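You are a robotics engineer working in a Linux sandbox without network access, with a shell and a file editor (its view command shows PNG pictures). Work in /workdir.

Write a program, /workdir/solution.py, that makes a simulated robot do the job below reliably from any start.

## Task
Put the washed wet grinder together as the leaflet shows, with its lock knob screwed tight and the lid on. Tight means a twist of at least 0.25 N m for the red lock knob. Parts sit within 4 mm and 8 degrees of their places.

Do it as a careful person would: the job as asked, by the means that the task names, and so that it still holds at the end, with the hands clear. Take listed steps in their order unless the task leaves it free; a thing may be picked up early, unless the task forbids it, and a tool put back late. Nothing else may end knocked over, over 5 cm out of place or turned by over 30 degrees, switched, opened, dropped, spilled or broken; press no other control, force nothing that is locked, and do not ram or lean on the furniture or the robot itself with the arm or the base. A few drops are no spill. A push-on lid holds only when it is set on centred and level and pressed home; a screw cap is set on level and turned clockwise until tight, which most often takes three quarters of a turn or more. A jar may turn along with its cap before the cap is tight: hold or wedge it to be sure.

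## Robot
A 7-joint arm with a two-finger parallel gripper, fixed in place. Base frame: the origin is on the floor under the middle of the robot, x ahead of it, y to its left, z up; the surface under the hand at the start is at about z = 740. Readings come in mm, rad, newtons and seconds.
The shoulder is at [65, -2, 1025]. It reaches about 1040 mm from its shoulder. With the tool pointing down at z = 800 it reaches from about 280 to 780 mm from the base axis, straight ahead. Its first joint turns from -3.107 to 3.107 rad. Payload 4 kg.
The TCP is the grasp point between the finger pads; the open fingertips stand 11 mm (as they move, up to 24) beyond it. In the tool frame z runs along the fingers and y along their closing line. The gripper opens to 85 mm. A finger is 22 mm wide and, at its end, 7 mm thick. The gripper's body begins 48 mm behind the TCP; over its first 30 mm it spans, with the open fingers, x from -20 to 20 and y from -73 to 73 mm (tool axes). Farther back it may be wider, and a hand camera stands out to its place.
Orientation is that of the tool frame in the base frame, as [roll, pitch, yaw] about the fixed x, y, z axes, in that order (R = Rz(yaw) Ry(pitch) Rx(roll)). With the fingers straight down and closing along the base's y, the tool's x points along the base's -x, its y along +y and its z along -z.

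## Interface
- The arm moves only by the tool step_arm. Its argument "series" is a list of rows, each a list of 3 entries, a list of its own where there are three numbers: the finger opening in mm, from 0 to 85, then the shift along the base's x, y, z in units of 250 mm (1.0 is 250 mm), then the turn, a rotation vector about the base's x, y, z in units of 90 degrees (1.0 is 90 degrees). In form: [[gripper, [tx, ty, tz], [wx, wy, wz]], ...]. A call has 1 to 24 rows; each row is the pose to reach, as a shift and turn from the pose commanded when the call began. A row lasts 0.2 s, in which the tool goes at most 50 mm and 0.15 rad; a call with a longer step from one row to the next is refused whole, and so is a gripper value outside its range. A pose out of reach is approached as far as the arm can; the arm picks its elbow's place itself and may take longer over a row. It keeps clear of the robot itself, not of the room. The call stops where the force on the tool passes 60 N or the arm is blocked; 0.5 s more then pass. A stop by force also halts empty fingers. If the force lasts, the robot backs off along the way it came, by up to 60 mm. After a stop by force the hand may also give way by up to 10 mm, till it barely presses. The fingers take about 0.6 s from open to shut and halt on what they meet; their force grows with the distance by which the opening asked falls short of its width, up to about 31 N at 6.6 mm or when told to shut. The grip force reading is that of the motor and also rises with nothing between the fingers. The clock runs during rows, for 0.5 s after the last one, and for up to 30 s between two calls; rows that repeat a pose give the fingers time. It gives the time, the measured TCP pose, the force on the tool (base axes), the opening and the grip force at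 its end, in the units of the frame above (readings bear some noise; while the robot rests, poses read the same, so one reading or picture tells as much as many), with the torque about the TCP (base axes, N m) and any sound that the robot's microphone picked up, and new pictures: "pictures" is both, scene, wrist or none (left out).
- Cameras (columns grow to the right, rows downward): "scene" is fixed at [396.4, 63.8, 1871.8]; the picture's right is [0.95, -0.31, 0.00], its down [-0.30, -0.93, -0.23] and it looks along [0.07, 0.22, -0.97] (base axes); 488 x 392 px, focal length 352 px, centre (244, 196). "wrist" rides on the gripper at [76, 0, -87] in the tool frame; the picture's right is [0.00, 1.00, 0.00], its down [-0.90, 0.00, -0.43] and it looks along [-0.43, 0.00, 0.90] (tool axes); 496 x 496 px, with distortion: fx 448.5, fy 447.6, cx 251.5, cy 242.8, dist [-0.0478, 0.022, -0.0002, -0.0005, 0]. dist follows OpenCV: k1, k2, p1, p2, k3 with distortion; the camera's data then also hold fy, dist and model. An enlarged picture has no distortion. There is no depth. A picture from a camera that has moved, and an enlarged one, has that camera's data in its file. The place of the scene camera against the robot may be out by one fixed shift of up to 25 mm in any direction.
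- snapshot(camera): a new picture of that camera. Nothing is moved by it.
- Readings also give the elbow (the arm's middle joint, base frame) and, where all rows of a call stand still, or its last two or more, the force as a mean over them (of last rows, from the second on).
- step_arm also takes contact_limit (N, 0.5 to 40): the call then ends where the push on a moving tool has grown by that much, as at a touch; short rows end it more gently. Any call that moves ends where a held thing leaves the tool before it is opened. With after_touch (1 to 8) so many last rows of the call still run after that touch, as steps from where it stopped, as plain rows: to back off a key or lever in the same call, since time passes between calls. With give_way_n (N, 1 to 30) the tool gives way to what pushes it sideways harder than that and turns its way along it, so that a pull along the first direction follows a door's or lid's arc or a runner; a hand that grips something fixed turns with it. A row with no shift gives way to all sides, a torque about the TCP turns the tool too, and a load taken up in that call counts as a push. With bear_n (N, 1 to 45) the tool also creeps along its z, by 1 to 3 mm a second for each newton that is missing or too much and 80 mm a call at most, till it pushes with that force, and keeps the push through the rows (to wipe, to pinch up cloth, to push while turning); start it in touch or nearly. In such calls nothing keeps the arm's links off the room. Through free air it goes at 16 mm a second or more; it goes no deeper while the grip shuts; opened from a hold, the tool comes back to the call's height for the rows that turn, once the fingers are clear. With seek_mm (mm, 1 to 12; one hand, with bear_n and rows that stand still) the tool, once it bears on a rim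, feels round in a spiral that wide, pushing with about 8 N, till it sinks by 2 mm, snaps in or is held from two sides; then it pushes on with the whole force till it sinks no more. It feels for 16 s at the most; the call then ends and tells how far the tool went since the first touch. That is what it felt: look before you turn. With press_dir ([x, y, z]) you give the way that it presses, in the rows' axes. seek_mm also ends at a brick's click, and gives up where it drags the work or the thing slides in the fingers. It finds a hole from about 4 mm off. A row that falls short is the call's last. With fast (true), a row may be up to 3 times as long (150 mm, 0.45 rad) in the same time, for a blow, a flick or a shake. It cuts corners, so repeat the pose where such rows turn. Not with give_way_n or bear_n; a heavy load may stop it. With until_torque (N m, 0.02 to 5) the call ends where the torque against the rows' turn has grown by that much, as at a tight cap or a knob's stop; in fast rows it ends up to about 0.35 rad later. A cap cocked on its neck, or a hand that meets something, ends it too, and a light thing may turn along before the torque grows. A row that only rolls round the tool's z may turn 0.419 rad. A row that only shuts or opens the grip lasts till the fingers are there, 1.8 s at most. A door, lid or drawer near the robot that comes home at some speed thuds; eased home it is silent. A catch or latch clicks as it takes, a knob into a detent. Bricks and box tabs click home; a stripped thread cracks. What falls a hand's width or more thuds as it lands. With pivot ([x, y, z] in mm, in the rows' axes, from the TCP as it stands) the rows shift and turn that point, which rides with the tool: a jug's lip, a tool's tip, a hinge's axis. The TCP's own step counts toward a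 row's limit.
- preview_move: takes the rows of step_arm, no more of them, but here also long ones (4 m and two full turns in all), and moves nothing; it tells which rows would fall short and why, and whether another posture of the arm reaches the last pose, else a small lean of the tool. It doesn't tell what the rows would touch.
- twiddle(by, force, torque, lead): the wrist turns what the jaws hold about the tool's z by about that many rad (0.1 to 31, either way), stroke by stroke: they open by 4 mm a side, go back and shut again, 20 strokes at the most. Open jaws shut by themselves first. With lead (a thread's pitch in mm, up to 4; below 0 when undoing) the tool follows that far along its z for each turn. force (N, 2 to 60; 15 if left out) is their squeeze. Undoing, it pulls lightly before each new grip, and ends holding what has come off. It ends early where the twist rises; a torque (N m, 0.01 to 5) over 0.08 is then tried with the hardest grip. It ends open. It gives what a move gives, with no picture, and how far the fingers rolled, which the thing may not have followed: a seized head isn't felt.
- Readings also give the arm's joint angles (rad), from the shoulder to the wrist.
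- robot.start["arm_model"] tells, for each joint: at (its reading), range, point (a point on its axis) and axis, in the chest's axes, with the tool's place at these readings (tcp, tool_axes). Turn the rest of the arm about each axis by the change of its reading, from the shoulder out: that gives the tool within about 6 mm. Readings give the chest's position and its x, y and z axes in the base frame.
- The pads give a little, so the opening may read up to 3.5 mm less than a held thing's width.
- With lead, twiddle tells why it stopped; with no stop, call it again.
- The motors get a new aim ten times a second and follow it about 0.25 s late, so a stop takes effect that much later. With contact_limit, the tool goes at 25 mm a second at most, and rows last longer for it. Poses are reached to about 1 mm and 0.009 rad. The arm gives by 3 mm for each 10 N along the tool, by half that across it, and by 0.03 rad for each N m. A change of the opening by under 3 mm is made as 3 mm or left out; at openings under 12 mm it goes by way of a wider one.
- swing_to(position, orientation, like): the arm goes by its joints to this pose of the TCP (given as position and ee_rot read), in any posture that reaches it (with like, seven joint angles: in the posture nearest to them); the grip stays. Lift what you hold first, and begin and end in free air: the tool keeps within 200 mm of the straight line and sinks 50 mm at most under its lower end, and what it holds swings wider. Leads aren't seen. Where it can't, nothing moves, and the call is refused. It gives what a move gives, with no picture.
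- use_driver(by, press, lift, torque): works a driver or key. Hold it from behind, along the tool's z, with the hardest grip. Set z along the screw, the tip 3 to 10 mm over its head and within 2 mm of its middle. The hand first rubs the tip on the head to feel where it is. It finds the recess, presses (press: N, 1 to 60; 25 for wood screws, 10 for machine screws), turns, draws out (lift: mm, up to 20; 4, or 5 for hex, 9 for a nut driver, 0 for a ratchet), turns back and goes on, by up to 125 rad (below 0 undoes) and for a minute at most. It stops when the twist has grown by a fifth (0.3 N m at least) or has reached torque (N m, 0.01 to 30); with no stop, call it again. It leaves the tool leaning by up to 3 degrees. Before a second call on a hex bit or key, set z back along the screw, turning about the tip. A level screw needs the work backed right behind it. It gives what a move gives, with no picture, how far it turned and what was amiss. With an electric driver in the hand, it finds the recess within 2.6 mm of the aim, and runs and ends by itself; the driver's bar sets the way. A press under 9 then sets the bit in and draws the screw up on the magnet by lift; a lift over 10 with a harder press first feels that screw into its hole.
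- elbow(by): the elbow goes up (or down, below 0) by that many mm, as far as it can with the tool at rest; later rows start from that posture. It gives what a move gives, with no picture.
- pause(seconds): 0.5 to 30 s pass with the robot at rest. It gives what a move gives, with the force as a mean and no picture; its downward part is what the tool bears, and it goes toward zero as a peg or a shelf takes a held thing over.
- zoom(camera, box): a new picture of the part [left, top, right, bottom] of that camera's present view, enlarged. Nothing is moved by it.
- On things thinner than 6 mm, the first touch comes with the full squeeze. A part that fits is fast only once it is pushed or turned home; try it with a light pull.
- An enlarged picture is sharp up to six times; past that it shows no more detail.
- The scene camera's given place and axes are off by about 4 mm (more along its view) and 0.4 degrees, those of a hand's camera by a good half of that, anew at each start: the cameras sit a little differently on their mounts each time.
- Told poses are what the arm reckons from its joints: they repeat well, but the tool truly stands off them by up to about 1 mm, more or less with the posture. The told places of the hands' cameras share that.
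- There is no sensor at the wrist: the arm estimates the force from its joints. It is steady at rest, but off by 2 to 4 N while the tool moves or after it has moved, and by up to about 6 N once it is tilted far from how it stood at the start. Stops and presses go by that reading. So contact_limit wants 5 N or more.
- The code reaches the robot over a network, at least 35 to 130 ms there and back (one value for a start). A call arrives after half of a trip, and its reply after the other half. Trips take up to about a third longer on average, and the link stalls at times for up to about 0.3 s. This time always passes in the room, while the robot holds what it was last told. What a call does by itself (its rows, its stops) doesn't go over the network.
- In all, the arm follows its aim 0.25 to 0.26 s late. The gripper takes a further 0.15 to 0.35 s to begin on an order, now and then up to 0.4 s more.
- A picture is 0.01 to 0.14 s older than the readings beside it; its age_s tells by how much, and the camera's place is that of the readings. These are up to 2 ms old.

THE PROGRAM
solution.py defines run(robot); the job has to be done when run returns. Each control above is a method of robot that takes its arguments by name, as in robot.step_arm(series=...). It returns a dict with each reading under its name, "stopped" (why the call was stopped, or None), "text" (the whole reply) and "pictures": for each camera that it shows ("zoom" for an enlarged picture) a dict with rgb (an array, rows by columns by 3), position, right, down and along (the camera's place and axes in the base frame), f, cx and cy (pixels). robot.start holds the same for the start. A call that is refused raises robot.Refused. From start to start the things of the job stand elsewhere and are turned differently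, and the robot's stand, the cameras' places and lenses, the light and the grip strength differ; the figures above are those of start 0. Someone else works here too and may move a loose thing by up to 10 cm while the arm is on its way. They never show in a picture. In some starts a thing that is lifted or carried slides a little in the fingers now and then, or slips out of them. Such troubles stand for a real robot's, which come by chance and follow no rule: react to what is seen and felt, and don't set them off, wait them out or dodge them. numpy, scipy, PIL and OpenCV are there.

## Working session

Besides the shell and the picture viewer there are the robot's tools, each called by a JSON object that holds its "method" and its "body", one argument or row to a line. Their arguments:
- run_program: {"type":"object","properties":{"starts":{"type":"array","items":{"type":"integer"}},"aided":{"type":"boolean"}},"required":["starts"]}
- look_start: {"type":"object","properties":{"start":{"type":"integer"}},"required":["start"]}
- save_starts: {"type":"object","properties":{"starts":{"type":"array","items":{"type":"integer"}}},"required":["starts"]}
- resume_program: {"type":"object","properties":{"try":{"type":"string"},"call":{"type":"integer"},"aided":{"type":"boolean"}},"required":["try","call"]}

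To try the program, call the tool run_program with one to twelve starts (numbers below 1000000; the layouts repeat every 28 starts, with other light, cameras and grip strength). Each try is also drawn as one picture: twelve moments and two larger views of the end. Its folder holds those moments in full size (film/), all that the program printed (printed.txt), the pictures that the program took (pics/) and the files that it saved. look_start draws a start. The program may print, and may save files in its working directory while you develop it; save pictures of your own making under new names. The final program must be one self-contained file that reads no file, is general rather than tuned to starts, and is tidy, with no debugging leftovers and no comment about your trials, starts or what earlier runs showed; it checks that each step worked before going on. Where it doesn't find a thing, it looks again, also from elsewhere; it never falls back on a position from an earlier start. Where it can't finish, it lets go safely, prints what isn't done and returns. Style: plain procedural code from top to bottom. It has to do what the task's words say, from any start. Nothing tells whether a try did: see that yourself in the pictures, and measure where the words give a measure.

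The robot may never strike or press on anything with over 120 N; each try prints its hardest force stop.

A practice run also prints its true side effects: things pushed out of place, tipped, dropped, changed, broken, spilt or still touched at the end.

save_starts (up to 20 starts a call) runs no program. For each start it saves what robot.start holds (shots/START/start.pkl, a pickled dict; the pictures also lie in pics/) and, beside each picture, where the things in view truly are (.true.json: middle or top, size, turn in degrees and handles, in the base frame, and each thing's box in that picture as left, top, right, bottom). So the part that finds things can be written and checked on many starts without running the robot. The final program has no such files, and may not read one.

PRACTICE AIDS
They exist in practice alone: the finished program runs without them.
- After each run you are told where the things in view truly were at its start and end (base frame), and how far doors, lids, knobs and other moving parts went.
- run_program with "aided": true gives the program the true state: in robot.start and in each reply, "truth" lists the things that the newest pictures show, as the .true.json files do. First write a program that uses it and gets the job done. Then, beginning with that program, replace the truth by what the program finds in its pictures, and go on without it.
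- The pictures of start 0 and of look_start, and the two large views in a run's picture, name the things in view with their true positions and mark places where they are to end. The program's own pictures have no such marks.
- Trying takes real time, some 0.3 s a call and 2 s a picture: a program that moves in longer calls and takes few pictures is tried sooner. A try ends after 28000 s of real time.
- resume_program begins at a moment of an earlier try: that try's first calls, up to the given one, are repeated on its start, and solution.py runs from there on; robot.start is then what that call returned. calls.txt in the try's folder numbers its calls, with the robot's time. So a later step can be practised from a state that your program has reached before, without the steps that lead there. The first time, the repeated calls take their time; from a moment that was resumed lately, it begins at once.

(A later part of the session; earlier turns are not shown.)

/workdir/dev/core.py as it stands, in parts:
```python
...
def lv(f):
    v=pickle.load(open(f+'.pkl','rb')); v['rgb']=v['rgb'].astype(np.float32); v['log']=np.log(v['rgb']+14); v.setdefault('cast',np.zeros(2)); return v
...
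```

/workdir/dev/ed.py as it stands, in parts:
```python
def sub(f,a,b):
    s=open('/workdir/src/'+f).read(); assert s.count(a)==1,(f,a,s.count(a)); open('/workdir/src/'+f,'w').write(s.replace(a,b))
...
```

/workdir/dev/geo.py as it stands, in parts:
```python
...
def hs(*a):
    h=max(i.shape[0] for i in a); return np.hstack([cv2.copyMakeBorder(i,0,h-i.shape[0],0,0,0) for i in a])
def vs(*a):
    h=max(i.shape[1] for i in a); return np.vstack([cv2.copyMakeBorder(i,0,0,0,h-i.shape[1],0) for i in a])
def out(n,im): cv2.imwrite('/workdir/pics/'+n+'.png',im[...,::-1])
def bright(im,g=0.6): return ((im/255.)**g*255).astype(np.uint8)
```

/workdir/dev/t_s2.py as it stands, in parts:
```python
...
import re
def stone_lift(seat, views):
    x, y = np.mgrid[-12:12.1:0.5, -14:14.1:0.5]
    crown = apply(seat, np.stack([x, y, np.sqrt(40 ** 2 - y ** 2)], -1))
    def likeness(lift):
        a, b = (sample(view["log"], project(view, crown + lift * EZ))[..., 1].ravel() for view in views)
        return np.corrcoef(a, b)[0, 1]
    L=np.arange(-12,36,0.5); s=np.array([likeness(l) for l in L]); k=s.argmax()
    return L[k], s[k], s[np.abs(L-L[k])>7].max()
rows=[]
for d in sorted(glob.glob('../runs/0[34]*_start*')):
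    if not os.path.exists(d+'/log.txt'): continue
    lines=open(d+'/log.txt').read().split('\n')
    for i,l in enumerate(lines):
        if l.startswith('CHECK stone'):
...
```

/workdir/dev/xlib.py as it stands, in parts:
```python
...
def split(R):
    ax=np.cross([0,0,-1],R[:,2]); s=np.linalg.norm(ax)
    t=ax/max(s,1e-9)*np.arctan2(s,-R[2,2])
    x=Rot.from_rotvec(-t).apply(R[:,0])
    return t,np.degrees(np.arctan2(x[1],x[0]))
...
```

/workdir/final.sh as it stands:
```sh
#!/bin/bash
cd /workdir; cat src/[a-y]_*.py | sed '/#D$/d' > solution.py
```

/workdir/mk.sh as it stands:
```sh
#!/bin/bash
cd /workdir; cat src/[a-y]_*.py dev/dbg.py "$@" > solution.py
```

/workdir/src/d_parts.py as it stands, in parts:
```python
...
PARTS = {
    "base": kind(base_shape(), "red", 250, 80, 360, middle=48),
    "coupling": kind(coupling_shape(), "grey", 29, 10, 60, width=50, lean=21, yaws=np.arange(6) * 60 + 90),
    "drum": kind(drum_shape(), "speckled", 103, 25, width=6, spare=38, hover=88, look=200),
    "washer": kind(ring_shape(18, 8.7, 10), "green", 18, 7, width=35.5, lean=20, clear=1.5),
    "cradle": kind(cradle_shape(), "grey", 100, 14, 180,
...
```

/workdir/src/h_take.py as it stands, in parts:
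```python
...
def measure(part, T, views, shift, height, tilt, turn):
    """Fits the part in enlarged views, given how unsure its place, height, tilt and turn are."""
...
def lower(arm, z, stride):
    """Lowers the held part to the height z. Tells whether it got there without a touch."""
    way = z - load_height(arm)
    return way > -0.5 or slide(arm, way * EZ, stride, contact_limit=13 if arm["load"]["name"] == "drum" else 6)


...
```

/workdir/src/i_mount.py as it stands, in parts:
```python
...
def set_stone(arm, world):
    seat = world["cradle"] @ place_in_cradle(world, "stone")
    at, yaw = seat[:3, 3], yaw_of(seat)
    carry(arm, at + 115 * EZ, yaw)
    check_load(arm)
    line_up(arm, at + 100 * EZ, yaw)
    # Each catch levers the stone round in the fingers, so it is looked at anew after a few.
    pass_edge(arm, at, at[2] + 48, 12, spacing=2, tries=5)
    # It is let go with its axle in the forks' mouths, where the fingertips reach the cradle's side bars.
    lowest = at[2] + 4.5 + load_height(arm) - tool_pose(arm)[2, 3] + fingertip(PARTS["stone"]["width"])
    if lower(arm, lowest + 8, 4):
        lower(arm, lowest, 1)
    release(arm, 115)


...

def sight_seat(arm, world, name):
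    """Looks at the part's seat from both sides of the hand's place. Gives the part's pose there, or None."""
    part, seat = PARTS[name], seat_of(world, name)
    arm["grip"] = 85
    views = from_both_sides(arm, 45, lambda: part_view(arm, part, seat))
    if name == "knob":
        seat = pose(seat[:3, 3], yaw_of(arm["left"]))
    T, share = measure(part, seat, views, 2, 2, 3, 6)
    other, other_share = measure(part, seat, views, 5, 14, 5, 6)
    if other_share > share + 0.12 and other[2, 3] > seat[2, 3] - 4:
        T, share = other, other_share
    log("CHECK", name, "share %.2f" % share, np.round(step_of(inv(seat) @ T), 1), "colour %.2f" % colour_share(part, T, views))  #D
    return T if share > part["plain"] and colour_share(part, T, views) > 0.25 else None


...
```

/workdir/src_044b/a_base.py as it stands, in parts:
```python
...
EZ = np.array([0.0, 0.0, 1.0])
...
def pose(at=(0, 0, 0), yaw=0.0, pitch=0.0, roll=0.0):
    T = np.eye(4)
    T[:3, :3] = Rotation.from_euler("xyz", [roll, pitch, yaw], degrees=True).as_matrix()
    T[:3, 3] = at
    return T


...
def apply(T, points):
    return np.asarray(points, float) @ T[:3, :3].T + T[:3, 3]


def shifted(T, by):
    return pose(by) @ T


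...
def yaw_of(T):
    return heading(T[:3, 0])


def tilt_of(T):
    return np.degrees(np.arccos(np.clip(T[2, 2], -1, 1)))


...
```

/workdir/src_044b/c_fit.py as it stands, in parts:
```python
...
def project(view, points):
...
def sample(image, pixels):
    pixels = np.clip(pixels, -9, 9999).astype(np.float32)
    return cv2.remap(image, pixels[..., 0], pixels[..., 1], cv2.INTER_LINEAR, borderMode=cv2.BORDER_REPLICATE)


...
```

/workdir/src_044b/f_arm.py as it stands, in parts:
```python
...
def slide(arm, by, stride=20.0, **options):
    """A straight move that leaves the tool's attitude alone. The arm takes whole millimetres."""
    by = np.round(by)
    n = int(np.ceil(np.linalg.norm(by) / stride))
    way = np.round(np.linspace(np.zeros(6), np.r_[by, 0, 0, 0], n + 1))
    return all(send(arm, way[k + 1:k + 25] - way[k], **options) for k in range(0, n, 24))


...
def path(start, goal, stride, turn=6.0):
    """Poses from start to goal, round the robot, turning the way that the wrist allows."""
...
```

```bash
cd /workdir/dev && cp -r ../src ../src_048 && cat > e52.py <<'E'
from ed import *
sub('i_mount','''    if lower(arm, lowest + 8, 4):
        lower(arm, lowest, 1)
''','''    if not lower(arm, lowest + 8, 4):
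        slide(arm, 2 * EZ)
    lower(arm, lowest, 1)
''')
sub('i_mount','''def sight_seat(arm, world, name):
''','''def stone_lift(seat, views):
    """How high a stone lies over its seat: the height at which the speckles on its crown agree in the two views."""
    x, y = np.mgrid[-12:12:49j, -14:14:57j]
    crown = apply(seat, np.stack([x, y, np.sqrt(40 ** 2 - y ** 2)], -1))

    def agreement(lift):
        return np.corrcoef([sample(v["log"], project(v, crown + lift * EZ))[..., 1].ravel() for v in views])[0, 1]

    return max(0, max(np.arange(-8, 36, 0.5), key=agreement))


def sight_seat(arm, world, name):
''')
sub('i_mount','''        seat = pose(seat[:3, 3], yaw_of(arm["left"]))
''','''        seat = pose(seat[:3, 3], yaw_of(arm["left"]))
    elif name == "stone":
        seat = shifted(seat, stone_lift(seat, views) * EZ)
''')
sub('i_mount','''measure(part, seat, views, 5, 14, 5, 6)''','''measure(part, seat, views, 5, 2 if name == "stone" else 14, 5, 6)''')
E
cat ed.py | head -12; python3 e52.py; cat > t_s3.py <<'E'
from core import *
import re
_n=[0]
def log(*a): pass
for _f in ('h_take','i_mount'): exec(open('../src/%s.py'%_f).read())
from multiprocessing import Pool
jobs=[]
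for d in sorted(glob.glob('../runs/0[34]*_start*')):
    if not os.path.exists(d+'/log.txt'): continue
    lines=open(d+'/log.txt').read().split('\n')
    for i,l in enumerate(lines):
        if l.startswith('CHECK stone'):
            m=re.match(r'\s+fit (\d+) \[(.*?)\] yaw (\S+) .* moved \[(.*?)\]',lines[i-2])
            if not m: continue
            n=int(m[1]); p=np.array(m[2].split(),float); mv=np.array(m[4].split(),float)
            yaw=float(m[3])-mv[5]
            if os.path.exists(d+'/v%03d.pkl'%n): jobs.append((d,n,pose(p-apply(pose(yaw=yaw),mv[:3]),yaw)))
def one(j):
    d,n,seat0=j; part=PARTS['stone']
    views=[lv(d+'/v%03d'%k) for k in (n-1,n)]
    seat=shifted(seat0,stone_lift(seat0,views)*EZ)
    T, share = measure(part, seat, views, 2, 2, 3, 6)
    other, other_share = measure(part, seat, views, 5, 2, 5, 6)
    w=other_share > share + 0.12 and other[2, 3] > seat[2, 3] - 4
    if w: T, share = other, other_share
    off=T[:3,3]-seat0[:3,3]
    return np.r_[np.hypot(*off[:2]),off[2],tilt_of(T),share,w]
a=np.array(Pool(4).map(one,jobs)); print(len(a)); print(np.percentile(a,[0,5,50,95,100],axis=0))
for j,r in zip(jobs,a):
    if r[0]>3.5 or r[4] or r[3]<0.33: print(j[0],j[1],r)
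E
python3 t_s3.py
```

```text
def sub(f,a,b):
    s=open('/workdir/src/'+f).read(); assert s.count(a)==1,(f,a,s.count(a)); open('/workdir/src/'+f,'w').write(s.replace(a,b))
def swap(f,name,new):
    import re
    s=open('/workdir/src/'+f).read(); m=re.search(r'^def %s\(.*?(?=^\S|\Z)'%name,s[:],re.S|re.M)
    a=m.start(); b=re.compile(r'^\S',re.M).search(s,a+4); b=b.start() if b else len(s)
    open('/workdir/src/'+f,'w').write(s[:a]+(new.strip('\n')+'\n\n\n' if new.strip() else '')+s[b:])Traceback (most recent call last):
  File "/workdir/dev/e52.py", line 2, in <module>
    sub('i_mount','''    if lower(arm, lowest + 8, 4):
    ~~~^^^^^^^^^^^^^^^^^^^^^^^^^^^^^^^^^^^^^^^^^^^^^^^
            lower(arm, lowest, 1)
            ^^^^^^^^^^^^^^^^^^^^^
    ...<2 lines>...
        lower(arm, lowest, 1)
        ^^^^^^^^^^^^^^^^^^^^^
    ''')
    ^^^^
  File "/workdir/dev/ed.py", line 2, in sub
    s=open('/workdir/src/'+f).read(); assert s.count(a)==1,(f,a,s.count(a)); open('/workdir/src/'+f,'w').write(s.replace(a,b))
      ~~~~^^^^^^^^^^^^^^^^^^^
FileNotFoundError: [Errno 2] No such file or directory: '/workdir/src/i_mount'
multiprocessing.pool.RemoteTraceback: 
"""
Traceback (most recent call last):
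  File "/workdir/dev/t_s3.py", line 21, in one
    seat=shifted(seat0,stone_lift(seat0,views)*EZ)
                       ^^^^^^^^^^
NameError: name 'stone_lift' is not defined
"""

The above exception was the direct cause of the following exception:

Traceback (most recent call last):
  File "/workdir/dev/t_s3.py", line 28, in <module>
    a=np.array(Pool(4).map(one,jobs)); print(len(a)); print(np.percentile(a,[0,5,50,95,100],axis=0))
               ~~~~~~~~~~~^^^^^^^^^^
NameError: name 'stone_lift' is not defined
```

```bash
cd /workdir/dev && sed -i "s/'i_mount'/'i_mount.py'/" e52.py && python3 e52.py && python3 t_s3.py 2>&1 | tail -20
```

```text
109
[[ 0.1  -2.63  0.03  0.33  0.  ]
 [ 0.33 -1.63  0.07  0.35  0.  ]
 [ 1.42 -0.77  0.39  0.5   0.  ]
 [ 2.3   0.4   1.78  0.6   0.  ]
 [ 3.25  3.2   2.74  0.62  1.  ]]
../runs/033_start119 45 [ 3.25 -0.72  0.17  0.62  1.  ]
../runs/039_start141 43 [ 1.15 -1.08  0.36  0.52  1.  ]
../runs/039_start142 43 [ 1.19 -1.43  0.51  0.51  1.  ]
../runs/039_start145 38 [ 2.53 -0.86  0.28  0.59  1.  ]
```

```bash
cd /workdir && ./final.sh && awk 'length>120' solution.py; grep -n "#D\|log(\"\|tell(\|show(\|truth" solution.py; python3 -c "exec(open('solution.py').read()); print('ok')"; python3 -m pyflakes solution.py 2>&1 | head; wc -l solution.py; cp solution.py solution_049.py; cp -r src src_049
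```

```text
ok
python3.13: No module named pyflakes
1630 solution.py
```

{"method": "run_program", "body": {
  "starts": [300,301,302,303,304,305,306,307,308,309,310,311],
  "aided": false
}}

```text
start 300: the program ran to its end; ended at 966 s after 434 calls; force stops 0; side effects: none; picture: runs/049_start300/film.png
truly, at the start (base frame, mm): grinder base middle [533.0, 63.0, 859.0], turned -77.0 degrees; black drive coupling middle [448.0, -221.0, 751.0], turned -89.0 degrees; grinder drum middle [477.0, 446.0, 806.0], turned -91.0 degrees; green washer middle [449.0, -291.0, 749.0], turned -89.0 degrees; roller cradle middle [754.0, -284.0, 761.0], turned -89.0 degrees; black sleeve middle [532.0, -214.0, 754.0], turned -89.0 degrees; coil spring middle [534.0, -279.0, 755.0], turned -89.0 degrees; brass collar middle [567.0, -428.0, 748.0], turned -89.0 degrees; clear drum lid middle [721.0, 444.0, 783.0], turned -91.0 degrees; roller stone middle [633.0, -231.0, 784.0], turned -89.0 degrees; orange wiper middle [472.0, -355.0, 777.0], turned -89.0 degrees; roller stone middle [636.0, -351.0, 784.0], turned -89.0 degrees; orange wiper middle [473.0, -425.0, 777.0], turned -89.0 degrees; red lock knob middle [677.0, -424.0, 756.0], turned -89.0 degrees
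truly, at the end (base frame, mm): grinder base middle [533.0, 63.0, 859.0], turned -77.0 degrees; grinder drum middle [523.0, 110.0, 889.0], turned -137.0 degrees; green washer middle [522.0, 109.0, 878.0], turned -39.0 degrees; roller cradle middle [522.0, 110.0, 900.0], turned -77.0 degrees; black sleeve middle [522.0, 109.0, 927.0], turned -141.0 degrees; clear drum lid middle [522.0, 110.0, 985.0], turned -112.0 degrees; roller stone middle [534.0, 55.0, 894.0], turned -77.0 degrees; orange wiper middle [449.0, 93.0, 891.0], turned 103.0 degrees; roller stone middle [510.0, 162.0, 894.0], turned 103.0 degrees; orange wiper middle [595.0, 127.0, 891.0], turned -77.0 degrees; red lock knob middle [522.0, 109.0, 980.0], turned -5.0 degrees
The grinder is put together, with its knob tight and its lid on.

start 301: the program ran to its end; ended at 944 s after 429 calls; force stops 0; side effects: none; picture: runs/049_start301/film.png
truly, at the start (base frame, mm): grinder base middle [449.0, -271.0, 859.0], turned -126.0 degrees; black drive coupling middle [170.0, -402.0, 751.0], turned -135.0 degrees; grinder drum middle [695.0, 34.0, 806.0], turned -136.0 degrees; green washer middle [121.0, -451.0, 749.0], turned -135.0 degrees; roller cradle middle [337.0, -666.0, 761.0], turned -135.0 degrees; black sleeve middle [234.0, -458.0, 754.0], turned -135.0 degrees; coil spring middle [188.0, -504.0, 755.0], turned -135.0 degrees; brass collar middle [104.0, -632.0, 748.0], turned -135.0 degrees; clear drum lid middle [864.0, -142.0, 783.0], turned -136.0 degrees; roller stone middle [291.0, -543.0, 784.0], turned -135.0 degrees; orange wiper middle [90.0, -512.0, 777.0], turned -135.0 degrees; roller stone middle [207.0, -628.0, 784.0], turned -135.0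 degrees; orange wiper middle [41.0, -562.0, 777.0], turned -135.0 degrees; red lock knob middle [183.0, -708.0, 756.0], turned -135.0 degrees
truly, at the end (base frame, mm): grinder base middle [449.0, -271.0, 859.0], turned -126.0 degrees; grinder drum middle [477.0, -232.0, 889.0], turned 171.0 degrees; green washer middle [476.0, -232.0, 878.0], turned -87.0 degrees; roller cradle middle [476.0, -232.0, 900.0], turned -126.0 degrees; black sleeve middle [477.0, -231.0, 927.0], turned 169.0 degrees; clear drum lid middle [476.0, -231.0, 985.0], turned -150.0 degrees; roller stone middle [508.0, -189.0, 894.0], turned 54.0 degrees; orange wiper middle [415.0, -189.0, 891.0], turned 54.0 degrees; roller stone middle [445.0, -275.0, 894.0], turned -126.0 degrees; orange wiper middle [537.0, -276.0, 891.0], turned -126.0 degrees; red lock knob middle [477.0, -232.0, 980.0], turned -54.0 degrees
The grinder is put together, with its knob tight and its lid on.

start 302: the program ran to its end; ended at 944 s after 430 calls; force stops 0; side effects: none; picture: runs/049_start302/film.png
truly, at the start (base frame, mm): grinder base middle [372.0, 416.0, 859.0], turned -68.0 degrees; black drive coupling middle [458.0, 97.0, 751.0], turned -47.0 degrees; grinder drum middle [44.0, 611.0, 806.0], turned -42.0 degrees; green washer middle [505.0, 46.0, 749.0], turned -47.0 degrees; roller cradle middle [729.0, 253.0, 761.0], turned -47.0 degrees; black sleeve middle [517.0, 158.0, 754.0], turned -47.0 degrees; coil spring middle [561.0, 111.0, 755.0], turned -47.0 degrees; brass collar middle [685.0, 21.0, 748.0], turned -47.0 degrees; clear drum lid middle [208.0, 791.0, 783.0], turned -42.0 degrees; roller stone middle [604.0, 212.0, 784.0], turned -47.0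 degrees; orange wiper middle [565.0, 12.0, 777.0], turned -47.0 degrees; roller stone middle [685.0, 124.0, 784.0], turned -47.0 degrees; orange wiper middle [612.0, -39.0, 777.0], turned -47.0 degrees; red lock knob middle [764.0, 97.0, 756.0], turned -47.0 degrees
truly, at the end (base frame, mm): grinder base middle [372.0, 416.0, 859.0], turned -68.0 degrees; grinder drum middle [354.0, 461.0, 889.0], turned -65.0 degrees; green washer middle [354.0, 460.0, 878.0], turned -31.0 degrees; roller cradle middle [354.0, 461.0, 900.0], turned -68.0 degrees; black sleeve middle [353.0, 461.0, 927.0], turned -134.0 degrees; clear drum lid middle [354.0, 461.0, 985.0], turned -64.0 degrees; roller stone middle [374.0, 410.0, 894.0], turned -67.0 degrees; orange wiper middle [285.0, 432.0, 891.0], turned 112.0 degrees; roller stone middle [333.0, 509.0, 894.0], turned 113.0 degrees; orange wiper middle [423.0, 489.0, 891.0], turned -68.0 degrees; red lock knob middle [354.0, 461.0, 980.0], turned 7.0 degrees
The grinder is put together, with its knob tight and its lid on.

start 303: the program ran to its end; ended at 969 s after 425 calls; force stops 0; side effects: none; picture: runs/049_start303/film.png
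truly, at the start (base frame, mm): grinder base middle [377.0, 447.0, 859.0], turned -53.0 degrees; black drive coupling middle [495.0, 120.0, 751.0], turned -45.0 degrees; grinder drum middle [69.0, 657.0, 806.0], turned -50.0 degrees; green washer middle [544.0, 71.0, 749.0], turned -45.0 degrees; roller cradle middle [760.0, 286.0, 761.0], turned -45.0 degrees; black sleeve middle [552.0, 184.0, 754.0], turned -45.0 degrees; coil spring middle [598.0, 138.0, 755.0], turned -45.0 degrees; brass collar middle [725.0, 53.0, 748.0], turned -45.0 degrees; clear drum lid middle [256.0, 814.0, 783.0], turned -50.0 degrees; roller stone middle [637.0, 241.0, 784.0], turned -45.0 degrees; orange wiper middle [605.0, 40.0, 777.0], turned -45.0 degrees; roller stone middle [722.0, 156.0, 784.0], turned -45.0 degrees; orange wiper middle [655.0, -10.0, 777.0], turned -45.0 degrees; red lock knob middle [801.0, 132.0, 756.0], turned -45.0 degrees
truly, at the end (base frame, mm): grinder base middle [377.0, 447.0, 859.0], turned -53.0 degrees; grinder drum middle [348.0, 486.0, 889.0], turned -58.0 degrees; green washer middle [348.0, 486.0, 878.0], turned -16.0 degrees; roller cradle middle [348.0, 486.0, 900.0], turned -51.0 degrees; black sleeve middle [348.0, 485.0, 927.0], turned -119.0 degrees; clear drum lid middle [348.0, 486.0, 985.0], turned -67.0 degrees; roller stone middle [313.0, 527.0, 894.0], turned 129.0 degrees; orange wiper middle [289.0, 439.0, 891.0], turned 129.0 degrees; roller stone middle [382.0, 444.0, 894.0], turned -52.0 degrees; orange wiper middle [406.0, 533.0, 891.0], turned -51.0 degrees; red lock knob middle [348.0, 485.0, 980.0], turned 18.0 degrees
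The grinder is put together, with its knob tight and its lid on.

start 304: the program ran to its end; ended at 741 s after 409 calls; force stops 0; side effects: none; picture: runs/049_start304/film.png
truly, at the start (base frame, mm): grinder base middle [402.0, 432.0, 859.0], turned -45.0 degrees; black drive coupling middle [499.0, 124.0, 751.0], turned -46.0 degrees; grinder drum middle [88.0, 671.0, 806.0], turned -46.0 degrees; green washer middle [547.0, 73.0, 749.0], turned -46.0 degrees; roller cradle middle [768.0, 284.0, 761.0], turned -46.0 degrees; black sleeve middle [557.0, 186.0, 754.0], turned -46.0 degrees; coil spring middle [602.0, 139.0, 755.0], turned -46.0 degrees; brass collar middle [727.0, 51.0, 748.0], turned -46.0 degrees; clear drum lid middle [264.0, 840.0, 783.0], turned -46.0 degrees; roller stone middle [644.0, 241.0, 784.0], turned -46.0 degrees; orange wiper middle [607.0, 41.0, 777.0], turned -46.0 degrees; roller stone middle [727.0, 154.0, 784.0], turned -46.0 degrees; orange wiper middle [656.0, -10.0, 777.0], turned -46.0 degrees; red lock knob middle [806.0, 129.0, 756.0], turned -46.0 degrees
truly, at the end (base frame, mm): grinder base middle [402.0, 432.0, 859.0], turned -45.0 degrees; grinder drum middle [367.0, 465.0, 889.0], turned -106.0 degrees; roller cradle middle [368.0, 466.0, 900.0], turned -45.0 degrees; black sleeve middle [557.0, 186.0, 754.0], turned -46.0 degrees; coil spring middle [602.0, 139.0, 755.0], turned -46.0 degrees; brass collar middle [727.0, 51.0, 748.0], turned -46.0 degrees; clear drum lid middle [264.0, 841.0, 783.0], turned -46.0 degrees; roller stone middle [330.0, 503.0, 894.0], turned 135.0 degrees; orange wiper middle [632.0, 67.0, 769.0], turned -50.0 degrees; roller stone middle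 [407.0, 425.0, 894.0], turned -45.0 degrees; orange wiper middle [421.0, 518.0, 891.0], turned -45.0 degrees; red lock knob middle [805.0, 128.0, 756.0], turned -46.0 degrees; blue tray middle [687.0, 165.0, 762.0], turned -46.0 degrees
The wiper, attempt 1: it would not go in.
The wiper, attempt 2: it would not go in.
Stopped: the wiper was not found. Not done: wiper, sleeve, spring, collar, knob, lid.

start 305: the program ran to its end; ended at 944 s after 433 calls; force stops 0; side effects: none; picture: runs/049_start305/film.png
truly, at the start (base frame, mm): grinder base middle [535.0, 44.0, 859.0], turned -81.0 degrees; black drive coupling middle [382.0, -264.0, 751.0], turned -91.0 degrees; grinder drum middle [444.0, 390.0, 806.0], turned -88.0 degrees; green washer middle [381.0, -334.0, 749.0], turned -91.0 degrees; roller cradle middle [686.0, -338.0, 761.0], turned -91.0 degrees; black sleeve middle [467.0, -260.0, 754.0], turned -91.0 degrees; coil spring middle [466.0, -325.0, 755.0], turned -91.0 degrees; brass collar middle [494.0, -475.0, 748.0], turned -91.0 degrees; clear drum lid middle [688.0, 397.0, 783.0], turned -88.0 degrees; roller stone middle [567.0, -281.0, 784.0], turned -91.0 degrees; orange wiper middle [401.0, -399.0, 777.0], turned -91.0 degrees; roller stone middle [566.0, -401.0, 784.0], turned -91.0 degrees; orange wiper middle [400.0, -469.0, 777.0], turned -91.0 degrees; red lock knob middle [604.0, -475.0, 756.0], turned -91.0 degrees
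truly, at the end (base frame, mm): grinder base middle [535.0, 44.0, 859.0], turned -81.0 degrees; grinder drum middle [528.0, 91.0, 889.0], turned -137.0 degrees; roller cradle middle [527.0, 91.0, 900.0], turned -80.0 degrees; black sleeve middle [527.0, 91.0, 927.0], turned -139.0 degrees; clear drum lid middle [527.0, 91.0, 985.0], turned -110.0 degrees; roller stone middle [537.0, 39.0, 894.0], turned -80.0 degrees; orange wiper middle [454.0, 78.0, 891.0], turned 100.0 degrees; roller stone middle [517.0, 143.0, 894.0], turned 100.0 degrees; orange wiper middle [601.0, 105.0, 891.0], turned -80.0 degrees; red lock knob middle [528.0, 91.0, 980.0], turned -15.0 degrees
The grinder is put together, with its knob tight and its lid on.

start 306: the program ran to its end; ended at 990 s after 454 calls; force stops 0; side effects: none; picture: runs/049_start306/film.png
truly, at the start (base frame, mm): grinder base middle [304.0, 480.0, 859.0], turned -62.0 degrees; black drive coupling middle [424.0, 191.0, 751.0], turned -45.0 degrees; grinder drum middle [-18.0, 693.0, 806.0], turned -45.0 degrees; green washer middle [474.0, 141.0, 749.0], turned -45.0 degrees; roller cradle middle [689.0, 357.0, 761.0], turned -45.0 degrees; black sleeve middle [481.0, 255.0, 754.0], turned -45.0 degrees; coil spring middle [527.0, 209.0, 755.0], turned -45.0 degrees; brass collar middle [654.0, 124.0, 748.0], turned -45.0 degrees; clear drum lid middle [153.0, 867.0, 783.0], turned -45.0 degrees; roller stone middle [566.0, 312.0, 784.0], turned -45.0 degrees; orange wiper middle [535.0, 110.0, 777.0], turned -45.0 degrees; roller stone middle [651.0, 227.0, 784.0], turned -45.0 degrees; orange wiper middle [584.0, 61.0, 777.0], turned -45.0 degrees; red lock knob middle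 [730.0, 203.0, 756.0], turned -45.0 degrees
truly, at the end (base frame, mm): grinder base middle [304.0, 480.0, 859.0], turned -62.0 degrees; grinder drum middle [281.0, 523.0, 889.0], turned -65.0 degrees; roller cradle middle [281.0, 523.0, 900.0], turned -61.0 degrees; black sleeve middle [280.0, 522.0, 927.0], turned -137.0 degrees; clear drum lid middle [282.0, 521.0, 985.0], turned -61.0 degrees; roller stone middle [254.0, 570.0, 894.0], turned 120.0 degrees; orange wiper middle [216.0, 486.0, 891.0], turned 119.0 degrees; roller stone middle [307.0, 476.0, 894.0], turned -61.0 degrees; orange wiper middle [347.0, 559.0, 891.0], turned -61.0 degrees; red lock knob middle [281.0, 522.0, 980.0], turned 13.0 degrees
The grinder is put together, with its knob tight and its lid on.

start 307: the program ran to its end; ended at 973 s after 455 calls; force stops 0; side effects: none; picture: runs/049_start307/film.png
truly, at the start (base frame, mm): grinder base middle [429.0, 314.0, 859.0], turned -35.0 degrees; black drive coupling middle [530.0, 14.0, 751.0], turned -45.0 degrees; grinder drum middle [84.0, 526.0, 806.0], turned -46.0 degrees; green washer middle [580.0, -35.0, 749.0], turned -45.0 degrees; roller cradle middle [795.0, 180.0, 761.0], turned -45.0 degrees; black sleeve middle [587.0, 78.0, 754.0], turned -45.0 degrees; coil spring middle [633.0, 32.0, 755.0], turned -45.0 degrees; brass collar middle [760.0, -53.0, 748.0], turned -45.0 degrees; clear drum lid middle [261.0, 694.0, 783.0], turned -46.0 degrees; roller stone middle [672.0, 135.0, 784.0], turned -45.0 degrees; orange wiper middle [641.0, -66.0, 777.0], turned -45.0 degrees; roller stone middle [757.0, 50.0, 784.0], turned -45.0 degrees; orange wiper middle [690.0, -116.0,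 777.0], turned -45.0 degrees; red lock knob middle [837.0, 26.0, 756.0], turned -45.0 degrees
truly, at the end (base frame, mm): grinder base middle [429.0, 314.0, 859.0], turned -34.0 degrees; grinder drum middle [389.0, 341.0, 889.0], turned -93.0 degrees; green washer middle [389.0, 341.0, 878.0], turned 20.0 degrees; roller cradle middle [389.0, 340.0, 900.0], turned -35.0 degrees; black sleeve middle [389.0, 342.0, 927.0], turned -89.0 degrees; coil spring middle [391.0, 342.0, 948.0], turned 9.0 degrees; brass collar middle [390.0, 341.0, 963.0], turned 18.0 degrees; clear drum lid middle [389.0, 339.0, 985.0], turned -74.0 degrees; roller stone middle [433.0, 310.0, 894.0], turned -36.0 degrees; orange wiper middle [432.0, 402.0, 891.0], turned -35.0 degrees; roller stone middle [344.0, 371.0, 894.0], turned 145.0 degrees; orange wiper middle [346.0, 279.0, 891.0], turned 145.0 degrees; red lock knob middle [389.0, 341.0, 980.0], turned 35.0 degrees
The grinder is put together, with its knob tight and its lid on.

start 308: the program ran to its end; ended at 961 s after 432 calls; force stops 0; side effects: none; picture: runs/049_start308/film.png
truly, at the start (base frame, mm): grinder base middle [424.0, 435.0, 859.0], turned -57.0 degrees; black drive coupling middle [495.0, 120.0, 751.0], turned -45.0 degrees; grinder drum middle [98.0, 655.0, 806.0], turned -45.0 degrees; green washer middle [544.0, 71.0, 749.0], turned -45.0 degrees; roller cradle middle [760.0, 286.0, 761.0], turned -45.0 degrees; black sleeve middle [552.0, 184.0, 754.0], turned -45.0 degrees; coil spring middle [598.0, 138.0, 755.0], turned -45.0 degrees; brass collar middle [725.0, 53.0, 748.0], turned -45.0 degrees; clear drum lid middle [270.0, 828.0, 783.0], turned -45.0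 degrees; roller stone middle [637.0, 241.0, 784.0], turned -45.0 degrees; orange wiper middle [605.0, 40.0, 777.0], turned -45.0 degrees; roller stone middle [722.0, 156.0, 784.0], turned -45.0 degrees; orange wiper middle [655.0, -10.0, 777.0], turned -45.0 degrees; red lock knob middle [801.0, 132.0, 756.0], turned -45.0 degrees
truly, at the end (base frame, mm): grinder base middle [424.0, 435.0, 859.0], turned -57.0 degrees; grinder drum middle [399.0, 476.0, 889.0], turned -56.0 degrees; green washer middle [398.0, 475.0, 878.0], turned -23.0 degrees; roller cradle middle [398.0, 475.0, 899.0], turned -60.0 degrees; black sleeve middle [398.0, 476.0, 926.0], turned -132.0 degrees; clear drum lid middle [397.0, 476.0, 985.0], turned -65.0 degrees; roller stone middle [426.0, 428.0, 894.0], turned -60.0 degrees; orange wiper middle [334.0, 437.0, 891.0], turned 120.0 degrees; roller stone middle [370.0, 521.0, 894.0], turned 120.0 degrees; orange wiper middle [463.0, 512.0, 891.0], turned -60.0 degrees; red lock knob middle [398.0, 475.0, 980.0], turned -101.0 degrees
The grinder is put together, with its knob tight and its lid on.

start 309: the program ran to its end; ended at 981 s after 441 calls; force stops 0; side effects: none; picture: runs/049_start309/film.png
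truly, at the start (base frame, mm): grinder base middle [376.0, 354.0, 859.0], turned -55.0 degrees; black drive coupling middle [495.0, 49.0, 751.0], turned -45.0 degrees; grinder drum middle [71.0, 585.0, 806.0], turned -43.0 degrees; green washer middle [544.0, 0.0, 749.0], turned -45.0 degrees; roller cradle middle [760.0, 216.0, 761.0], turned -45.0 degrees; black sleeve middle [552.0, 113.0, 754.0], turned -45.0 degrees; coil spring middle [598.0, 67.0, 755.0], turned -45.0 degrees; brass collar middle [725.0, -18.0, 748.0], turned -45.0 degrees; clear drum lid middle [236.0, 765.0, 783.0], turned -43.0 degrees; roller stone middle [637.0, 170.0, 784.0], turned -45.0 degrees; orange wiper middle [605.0, -31.0, 777.0], turned -45.0 degrees; roller stone middle [722.0, 85.0, 784.0], turned -45.0 degrees; orange wiper middle [655.0, -81.0, 777.0], turned -45.0 degrees; red lock knob middle [801.0, 62.0, 756.0], turned -45.0 degrees; blue tray middle [682.0, 95.0, 762.0], turned -45.0 degrees
truly, at the end (base frame, mm): grinder base middle [376.0, 354.0, 859.0], turned -55.0 degrees; grinder drum middle [349.0, 395.0, 889.0], turned -58.0 degrees; green washer middle [349.0, 394.0, 878.0], turned -10.0 degrees; roller cradle middle [349.0, 393.0, 900.0], turned -54.0 degrees; black sleeve middle [349.0, 394.0, 927.0], turned -111.0 degrees; clear drum lid middle [348.0, 394.0, 985.0], turned -66.0 degrees; roller stone middle [381.0, 349.0, 894.0], turned -54.0 degrees; orange wiper middle [289.0, 349.0, 891.0], turned 126.0 degrees; roller stone middle [316.0, 437.0, 894.0], turned 126.0 degrees; orange wiper middle [409.0, 438.0, 891.0], turned -54.0 degrees; red lock knob middle [349.0, 394.0, 980.0], turned 10.0 degrees
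The grinder is put together, with its knob tight and its lid on.

start 310: the program ran to its end; ended at 999 s after 461 calls; force stops 0; side effects: none; picture: runs/049_start310/film.png
truly, at the start (base frame, mm): grinder base middle [272.0, 486.0, 859.0], turned -50.0 degrees; black drive coupling middle [387.0, 159.0, 751.0], turned -44.0 degrees; grinder drum middle [-9.0, 691.0, 806.0], turned -47.0 degrees; green washer middle [437.0, 111.0, 749.0], turned -44.0 degrees; roller cradle middle [648.0, 331.0, 761.0], turned -44.0 degrees; black sleeve middle [442.0, 224.0, 754.0], turned -44.0 degrees; coil spring middle [489.0, 179.0, 755.0], turned -44.0 degrees; brass collar middle [618.0, 97.0, 748.0], turned -44.0 degrees; clear drum lid middle [169.0, 858.0, 783.0], turned -47.0 degrees; roller stone middle [526.0, 283.0, 784.0], turned -44.0 degrees; orange wiper middle [499.0, 81.0, 777.0], turned -44.0 degrees; roller stone middle [612.0, 200.0, 784.0], turned -44.0 degrees; orange wiper middle [549.0, 33.0, 777.0], turned -44.0 degrees; red lock knob middle [692.0, 178.0, 756.0], turned -44.0 degrees
truly, at the end (base frame, mm): grinder base middle [272.0, 486.0, 859.0], turned -50.0 degrees; grinder drum middle [242.0, 523.0, 889.0], turned -52.0 degrees; green washer middle [242.0, 522.0, 878.0], turned -20.0 degrees; roller cradle middle [241.0, 522.0, 900.0], turned -49.0 degrees; black sleeve middle [241.0, 523.0, 927.0], turned -124.0 degrees; clear drum lid middle [240.0, 523.0, 985.0], turned -60.0 degrees; roller stone middle [276.0, 482.0, 894.0], turned -50.0 degrees; orange wiper middle [298.0, 572.0, 891.0], turned -49.0 degrees; roller stone middle [206.0, 563.0, 894.0], turned 131.0 degrees; orange wiper middle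 [185.0, 473.0, 891.0], turned 131.0 degrees; red lock knob middle [241.0, 523.0, 980.0], turned 24.0 degrees
The arm can't swing there: it found no way there; nothing moved
The arm can't swing there: it found no way there; nothing moved
The collar, attempt 1: it slipped out of the fingers.
The lid, attempt 1: it slipped out of the fingers.
The grinder is put together, with its knob tight and its lid on.

start 311: the program ran to its end; ended at 926 s after 430 calls; force stops 0; side effects: none; picture: runs/049_start311/film.png
truly, at the start (base frame, mm): grinder base middle [648.0, 27.0, 859.0], turned -86.0 degrees; black drive coupling middle [485.0, -265.0, 751.0], turned -90.0 degrees; grinder drum middle [548.0, 413.0, 806.0], turned -92.0 degrees; green washer middle [485.0, -335.0, 749.0], turned -90.0 degrees; roller cradle middle [790.0, -335.0, 761.0], turned -90.0 degrees; black sleeve middle [570.0, -260.0, 754.0], turned -90.0 degrees; coil spring middle [570.0, -325.0, 755.0], turned -90.0 degrees; brass collar middle [600.0, -475.0, 748.0], turned -90.0 degrees; clear drum lid middle [792.0, 404.0, 783.0], turned -92.0 degrees; roller stone middle [671.0, -280.0, 784.0], turned -90.0 degrees; orange wiper middle [506.0, -400.0, 777.0], turned -90.0 degrees; roller stone middle [671.0, -400.0, 784.0], turned -90.0 degrees; orange wiper middle [506.0, -470.0, 777.0], turned -90.0 degrees; red lock knob middle [710.0, -473.0, 756.0], turned -90.0 degrees
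truly, at the end (base frame, mm): grinder base middle [648.0, 27.0, 859.0], turned -86.0 degrees; grinder drum middle [645.0, 75.0, 889.0], turned -146.0 degrees; roller cradle middle [645.0, 75.0, 900.0], turned -84.0 degrees; black sleeve middle [644.0, 76.0, 927.0], turned -149.0 degrees; brass collar middle [644.0, 76.0, 963.0], turned -44.0 degrees; clear drum lid middle [644.0, 73.0, 985.0], turned -113.0 degrees; roller stone middle [650.0, 21.0, 894.0], turned -85.0 degrees; orange wiper middle [719.0, 83.0, 891.0], turned -84.0 degrees; roller stone middle [639.0, 129.0, 894.0], turned 95.0 degrees; orange wiper middle [570.0, 67.0, 891.0], turned 96.0 degrees; red lock knob middle [644.0, 75.0, 980.0], turned -13.0 degrees
The grinder is put together, with its knob tight and its lid on.
```

```bash
cd /workdir && ls runs/049_start304 runs/049_start304/pics | tr '\n' ' ' | sed 's/[0-9]*_[a-z]*\.json//g; s/[0-9]*_[a-z]*\.true\.json//g; s/  */ /g' | cut -c1-1800; echo; grep -v step_arm runs/049_start304/calls.txt | tail -42 | tr '\n' ';'
```

```text
runs/049_start304: calls.txt film film.png pics printed.txt solution.py runs/049_start304/pics: 000_scene.png 000_wrist.png 001_wrist.png 005_zoom.png 006_zoom.png 007_scene.png 009_wrist.png 012_wrist.png 014_wrist.png 016_wrist.png 019_wrist.png 022_wrist.png 024_zoom.png 035_zoom.png 037_zoom.png 038_zoom.png 054_zoom.png 056_zoom.png 059_wrist.png 062_zoom.png 074_wrist.png 090_zoom.png 092_zoom.png 100_wrist.png 102_zoom.png 111_zoom.png 113_zoom.png 114_zoom.png 128_zoom.png 130_zoom.png 133_wrist.png 135_zoom.png 144_zoom.png 146_zoom.png 147_zoom.png 160_zoom.png 162_zoom.png 165_wrist.png 167_zoom.png 176_zoom.png 186_zoom.png 188_zoom.png 189_zoom.png 192_wrist.png 194_zoom.png 203_zoom.png 213_zoom.png 215_zoom.png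 216_zoom.png 219_wrist.png 221_wrist.png 224_zoom.png 232_zoom.png 234_zoom.png 244_zoom.png 246_zoom.png 255_wrist.png 257_wrist.png 260_zoom.png 268_zoom.png 270_zoom.png 334_zoom.png 336_zoom.png 407_wrist.png 409_wrist.png 416_wrist.png 418_wrist.png 421_wrist.png 423_wrist.png 426_wrist.png 428_wrist.png 430_wrist.png 432_wrist.png 434_wrist.png 436_wrist.png 438_wrist.png 440_wrist.png 442_wrist.png 444_wrist.png 446_wrist.png 449_wrist.png 451_wrist.png 453_wrist.png 

158 311.5 s zoom;159 311.9 s zoom;161 315.7 s snapshot;163 319.2 s zoom;171 337.2 s zoom;180 353.4 s zoom;182 354.7 s zoom;183 355.1 s zoom;186 361.7 s snapshot;188 364.0 s snapshot;190 376.9 s zoom;198 391.6 s zoom;200 395.6 s zoom;209 411.9 s zoom;211 413.2 s zoom;219 433.4 s snapshot;221 435.1 s snapshot;223 447.6 s zoom;231 464.2 s zoom;233 468.2 s zoom;294 541.7 s zoom;296 545.5 s zoom;364 638.6 s snapshot;366 640.5 s snapshot;372 655.7 s snapshot;374 657.4 s snapshot;377 669.9 s snapshot;379 671.8 s snapshot;381 680.6 s snapshot;383 682.7 s snapshot;385 684.9 s snapshot;387 687.2 s snapshot;389 689.3 s snapshot;391 691.3 s snapshot;393 706.2 s snapshot;395 708.5 s snapshot;397 711.0 s snapshot;399 713.3 s snapshot;401 715.8 s snapshot;403 718.2 s snapshot;405 729.4 s snapshot;407 731.3 s snapshot;
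```

View /workdir/runs/049_start304/film.png

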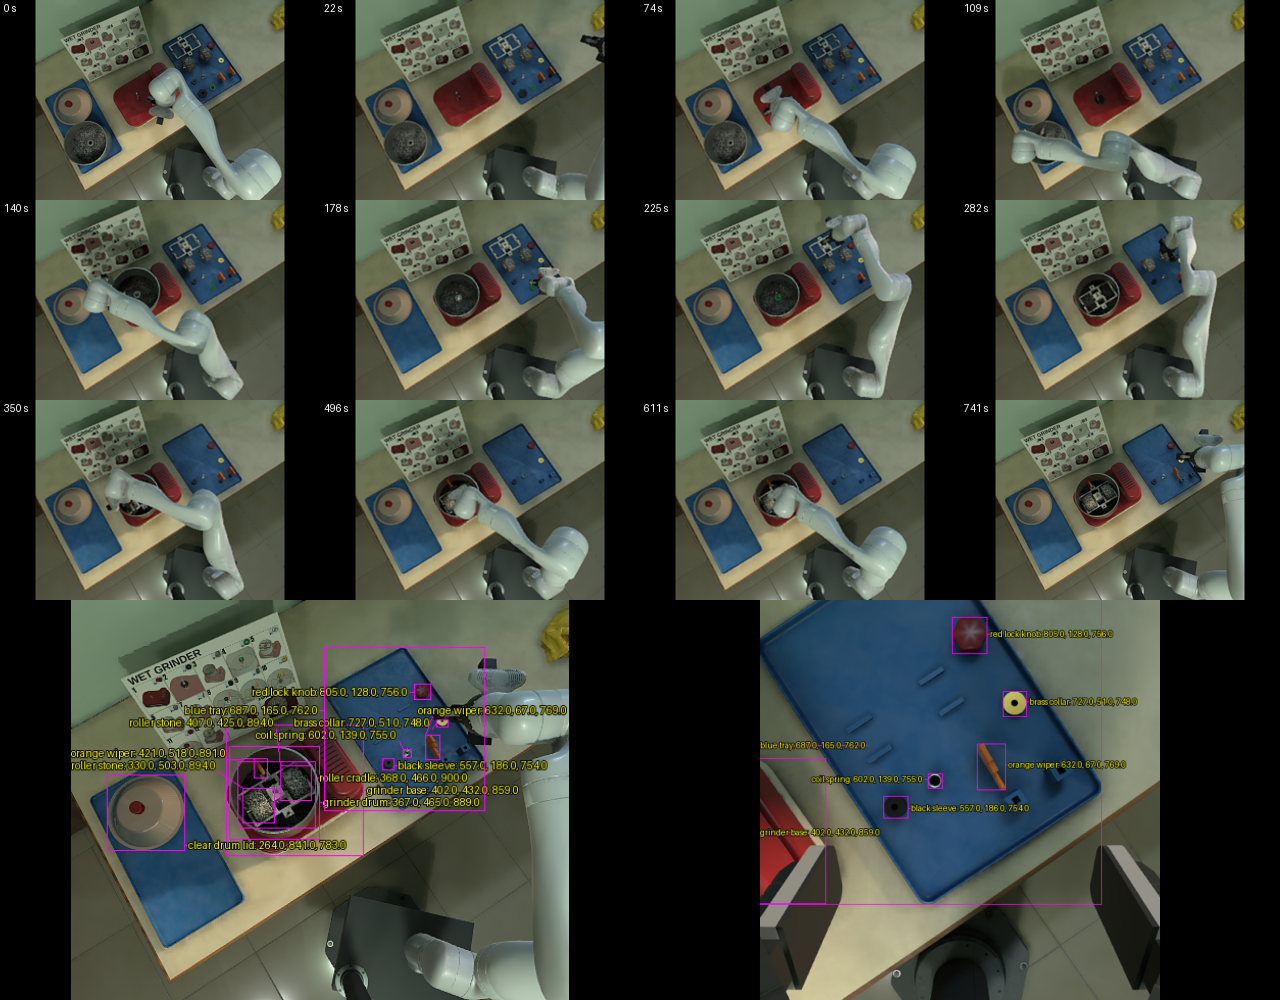

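```bash
cd /workdir/dev && cat > t_w1.py <<'E'
from core import *
ims=[cv2.resize(cv2.imread('../runs/049_start304/pics/%s.png'%k)[...,::-1],(400,400)) for k in ('257_wrist','260_zoom','268_zoom','270_zoom','334_zoom','336_zoom')]
ims=[bright(i,0.7) for i in ims]
out('a',vs(hs(*ims[:3]),hs(*ims[3:])))
E
python3 t_w1.py
```

```text
(no output)
```

View /workdir/pics/a.png

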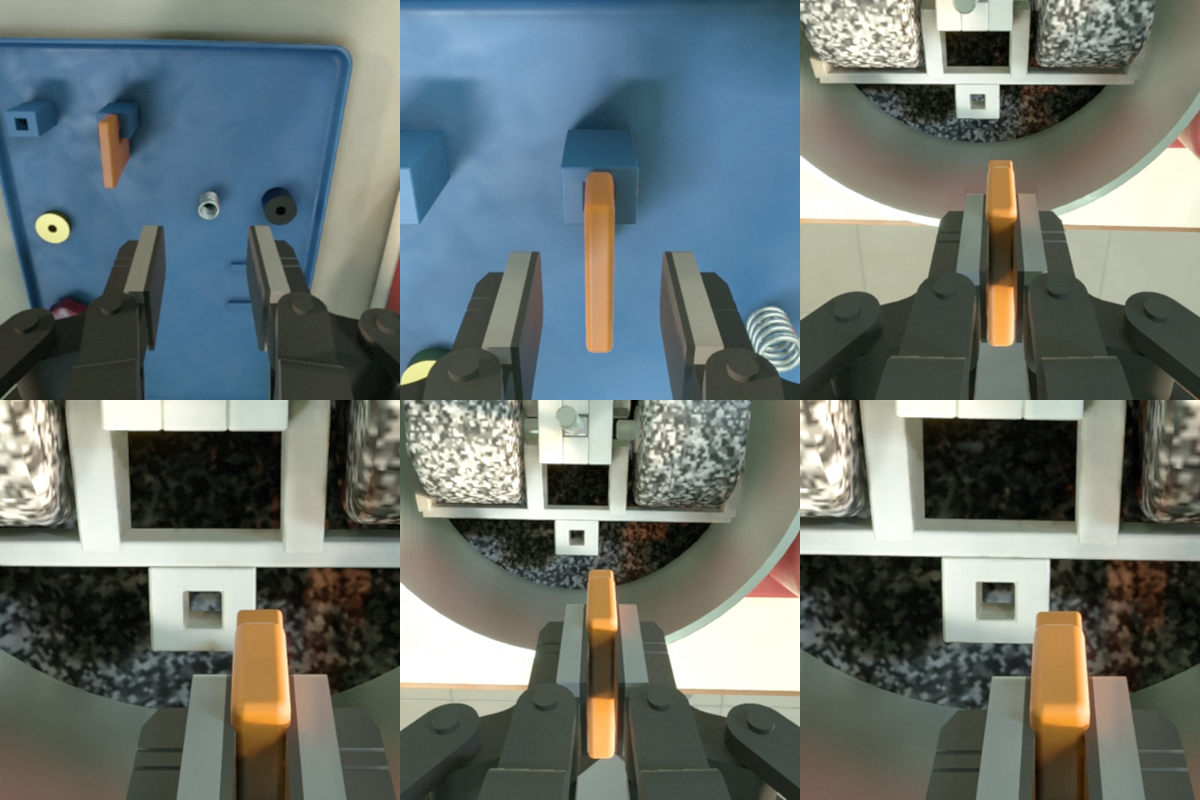

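```bash
cd /workdir && echo 'ORDER = ORDER[:8]' > dev/x8.py && ./mk.sh dev/x8.py && cat dev/dbg.py | cut -c1-200
```

```text
import pickle
np.set_printoptions(precision=1,suppress=True,linewidth=200)
_n=[0]; _log=open('log.txt','a')
TN={'drum':'grinder drum'}
def log(*a):
    print(*a,file=_log); _log.flush()
def keep(name,view):
    v={k:x for k,x in view.items() if k!='log'}; v['rgb']=v['rgb'].astype(np.uint8); pickle.dump(v,open('v%03d.pkl'%_n[0],'wb')); _n[0]+=1; return view
def show(arm,tag=''):
    r=arm['reading']; log(tag,'t%.0f'%r['t'],r['position'],'F',r['wrist_force'],'g',r['grip_width'],r['finger_force'],'j3/7',np.degrees(r['joint angles'])[[2,6]].round(),(r['stopped'] or '')[:110].rep
MID=dict(coupling=7.4,washer=5,cradle=17,stone=0,sleeve=10,spring=10.7,collar=4.5,knob=12.5,lid=39)
def tell(arm,name,T=None):
    if 'truth' not in arm['robot'].start: return
    o=[]
    for cam in ('wrist','scene'):
        t=arm['robot'].snapshot(camera=cam).get('truth') or []
        for x in t['things'] if isinstance(t,dict) else t:
            s=(x['centre'],x['yaw'],x['tilt'])
            if TN.get(name,name) in x['name'] and s not in o: o.append(s)
        if o: break
    if T is not None:
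        c=apply(T,(17,0,-5) if name=='wiper' else MID[name]*EZ)
        if o:
            x=min(o,key=lambda s:np.linalg.norm(c-s[0])); log('  ERR',name,tool_pose(arm)[:3,:3].T@(c-x[0]),'tilt %.1f/%d'%(tilt_of(T),x[2]))
        return
    log('TRUE',name,*o)
def save_state(arm,world):
    pickle.dump(({k:v for k,v in arm.items() if k not in('robot','reading')},world,arm['reading']['t']),open('state%d.pkl'%len(world['mounted']),'wb'))
```

{"method": "run_program", "body": {
  "starts": [304],
  "aided": true
}}

```text
start 304: the program ran to its end; ended at 513 s after 272 calls; force stops 0; side effects: none; picture: runs/050_start304/film.png
truly, at the start (base frame, mm): grinder base middle [402.0, 432.0, 859.0], turned -45.0 degrees; black drive coupling middle [499.0, 124.0, 751.0], turned -46.0 degrees; grinder drum middle [88.0, 671.0, 806.0], turned -46.0 degrees; green washer middle [547.0, 73.0, 749.0], turned -46.0 degrees; roller cradle middle [768.0, 284.0, 761.0], turned -46.0 degrees; black sleeve middle [557.0, 186.0, 754.0], turned -46.0 degrees; coil spring middle [602.0, 139.0, 755.0], turned -46.0 degrees; brass collar middle [727.0, 51.0, 748.0], turned -46.0 degrees; clear drum lid middle [264.0, 840.0, 783.0], turned -46.0 degrees; roller stone middle [644.0, 241.0, 784.0], turned -46.0 degrees; orange wiper middle [607.0, 41.0, 777.0], turned -46.0 degrees; roller stone middle [727.0, 154.0, 784.0], turned -46.0 degrees; orange wiper middle [656.0, -10.0, 777.0], turned -46.0 degrees; red lock knob middle [806.0, 129.0, 756.0], turned -46.0 degrees
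truly, at the end (base frame, mm): grinder base middle [402.0, 432.0, 859.0], turned -45.0 degrees; grinder drum middle [368.0, 466.0, 889.0], turned -103.0 degrees; roller cradle middle [368.0, 465.0, 900.0], turned -44.0 degrees; black sleeve middle [557.0, 186.0, 754.0], turned -46.0 degrees; coil spring middle [602.0, 139.0, 755.0], turned -46.0 degrees; brass collar middle [727.0, 51.0, 748.0], turned -46.0 degrees; clear drum lid middle [264.0, 841.0, 783.0], turned -46.0 degrees; roller stone middle [407.0, 428.0, 894.0], turned -44.0 degrees; orange wiper middle [316.0, 412.0, 892.0], turned 136.0 degrees; roller stone middle [328.0, 504.0, 894.0], turned 136.0 degrees; red lock knob middle [805.0, 128.0, 756.0], turned -46.0 degrees
The grinder is put together, with its knob tight and its lid on.
```

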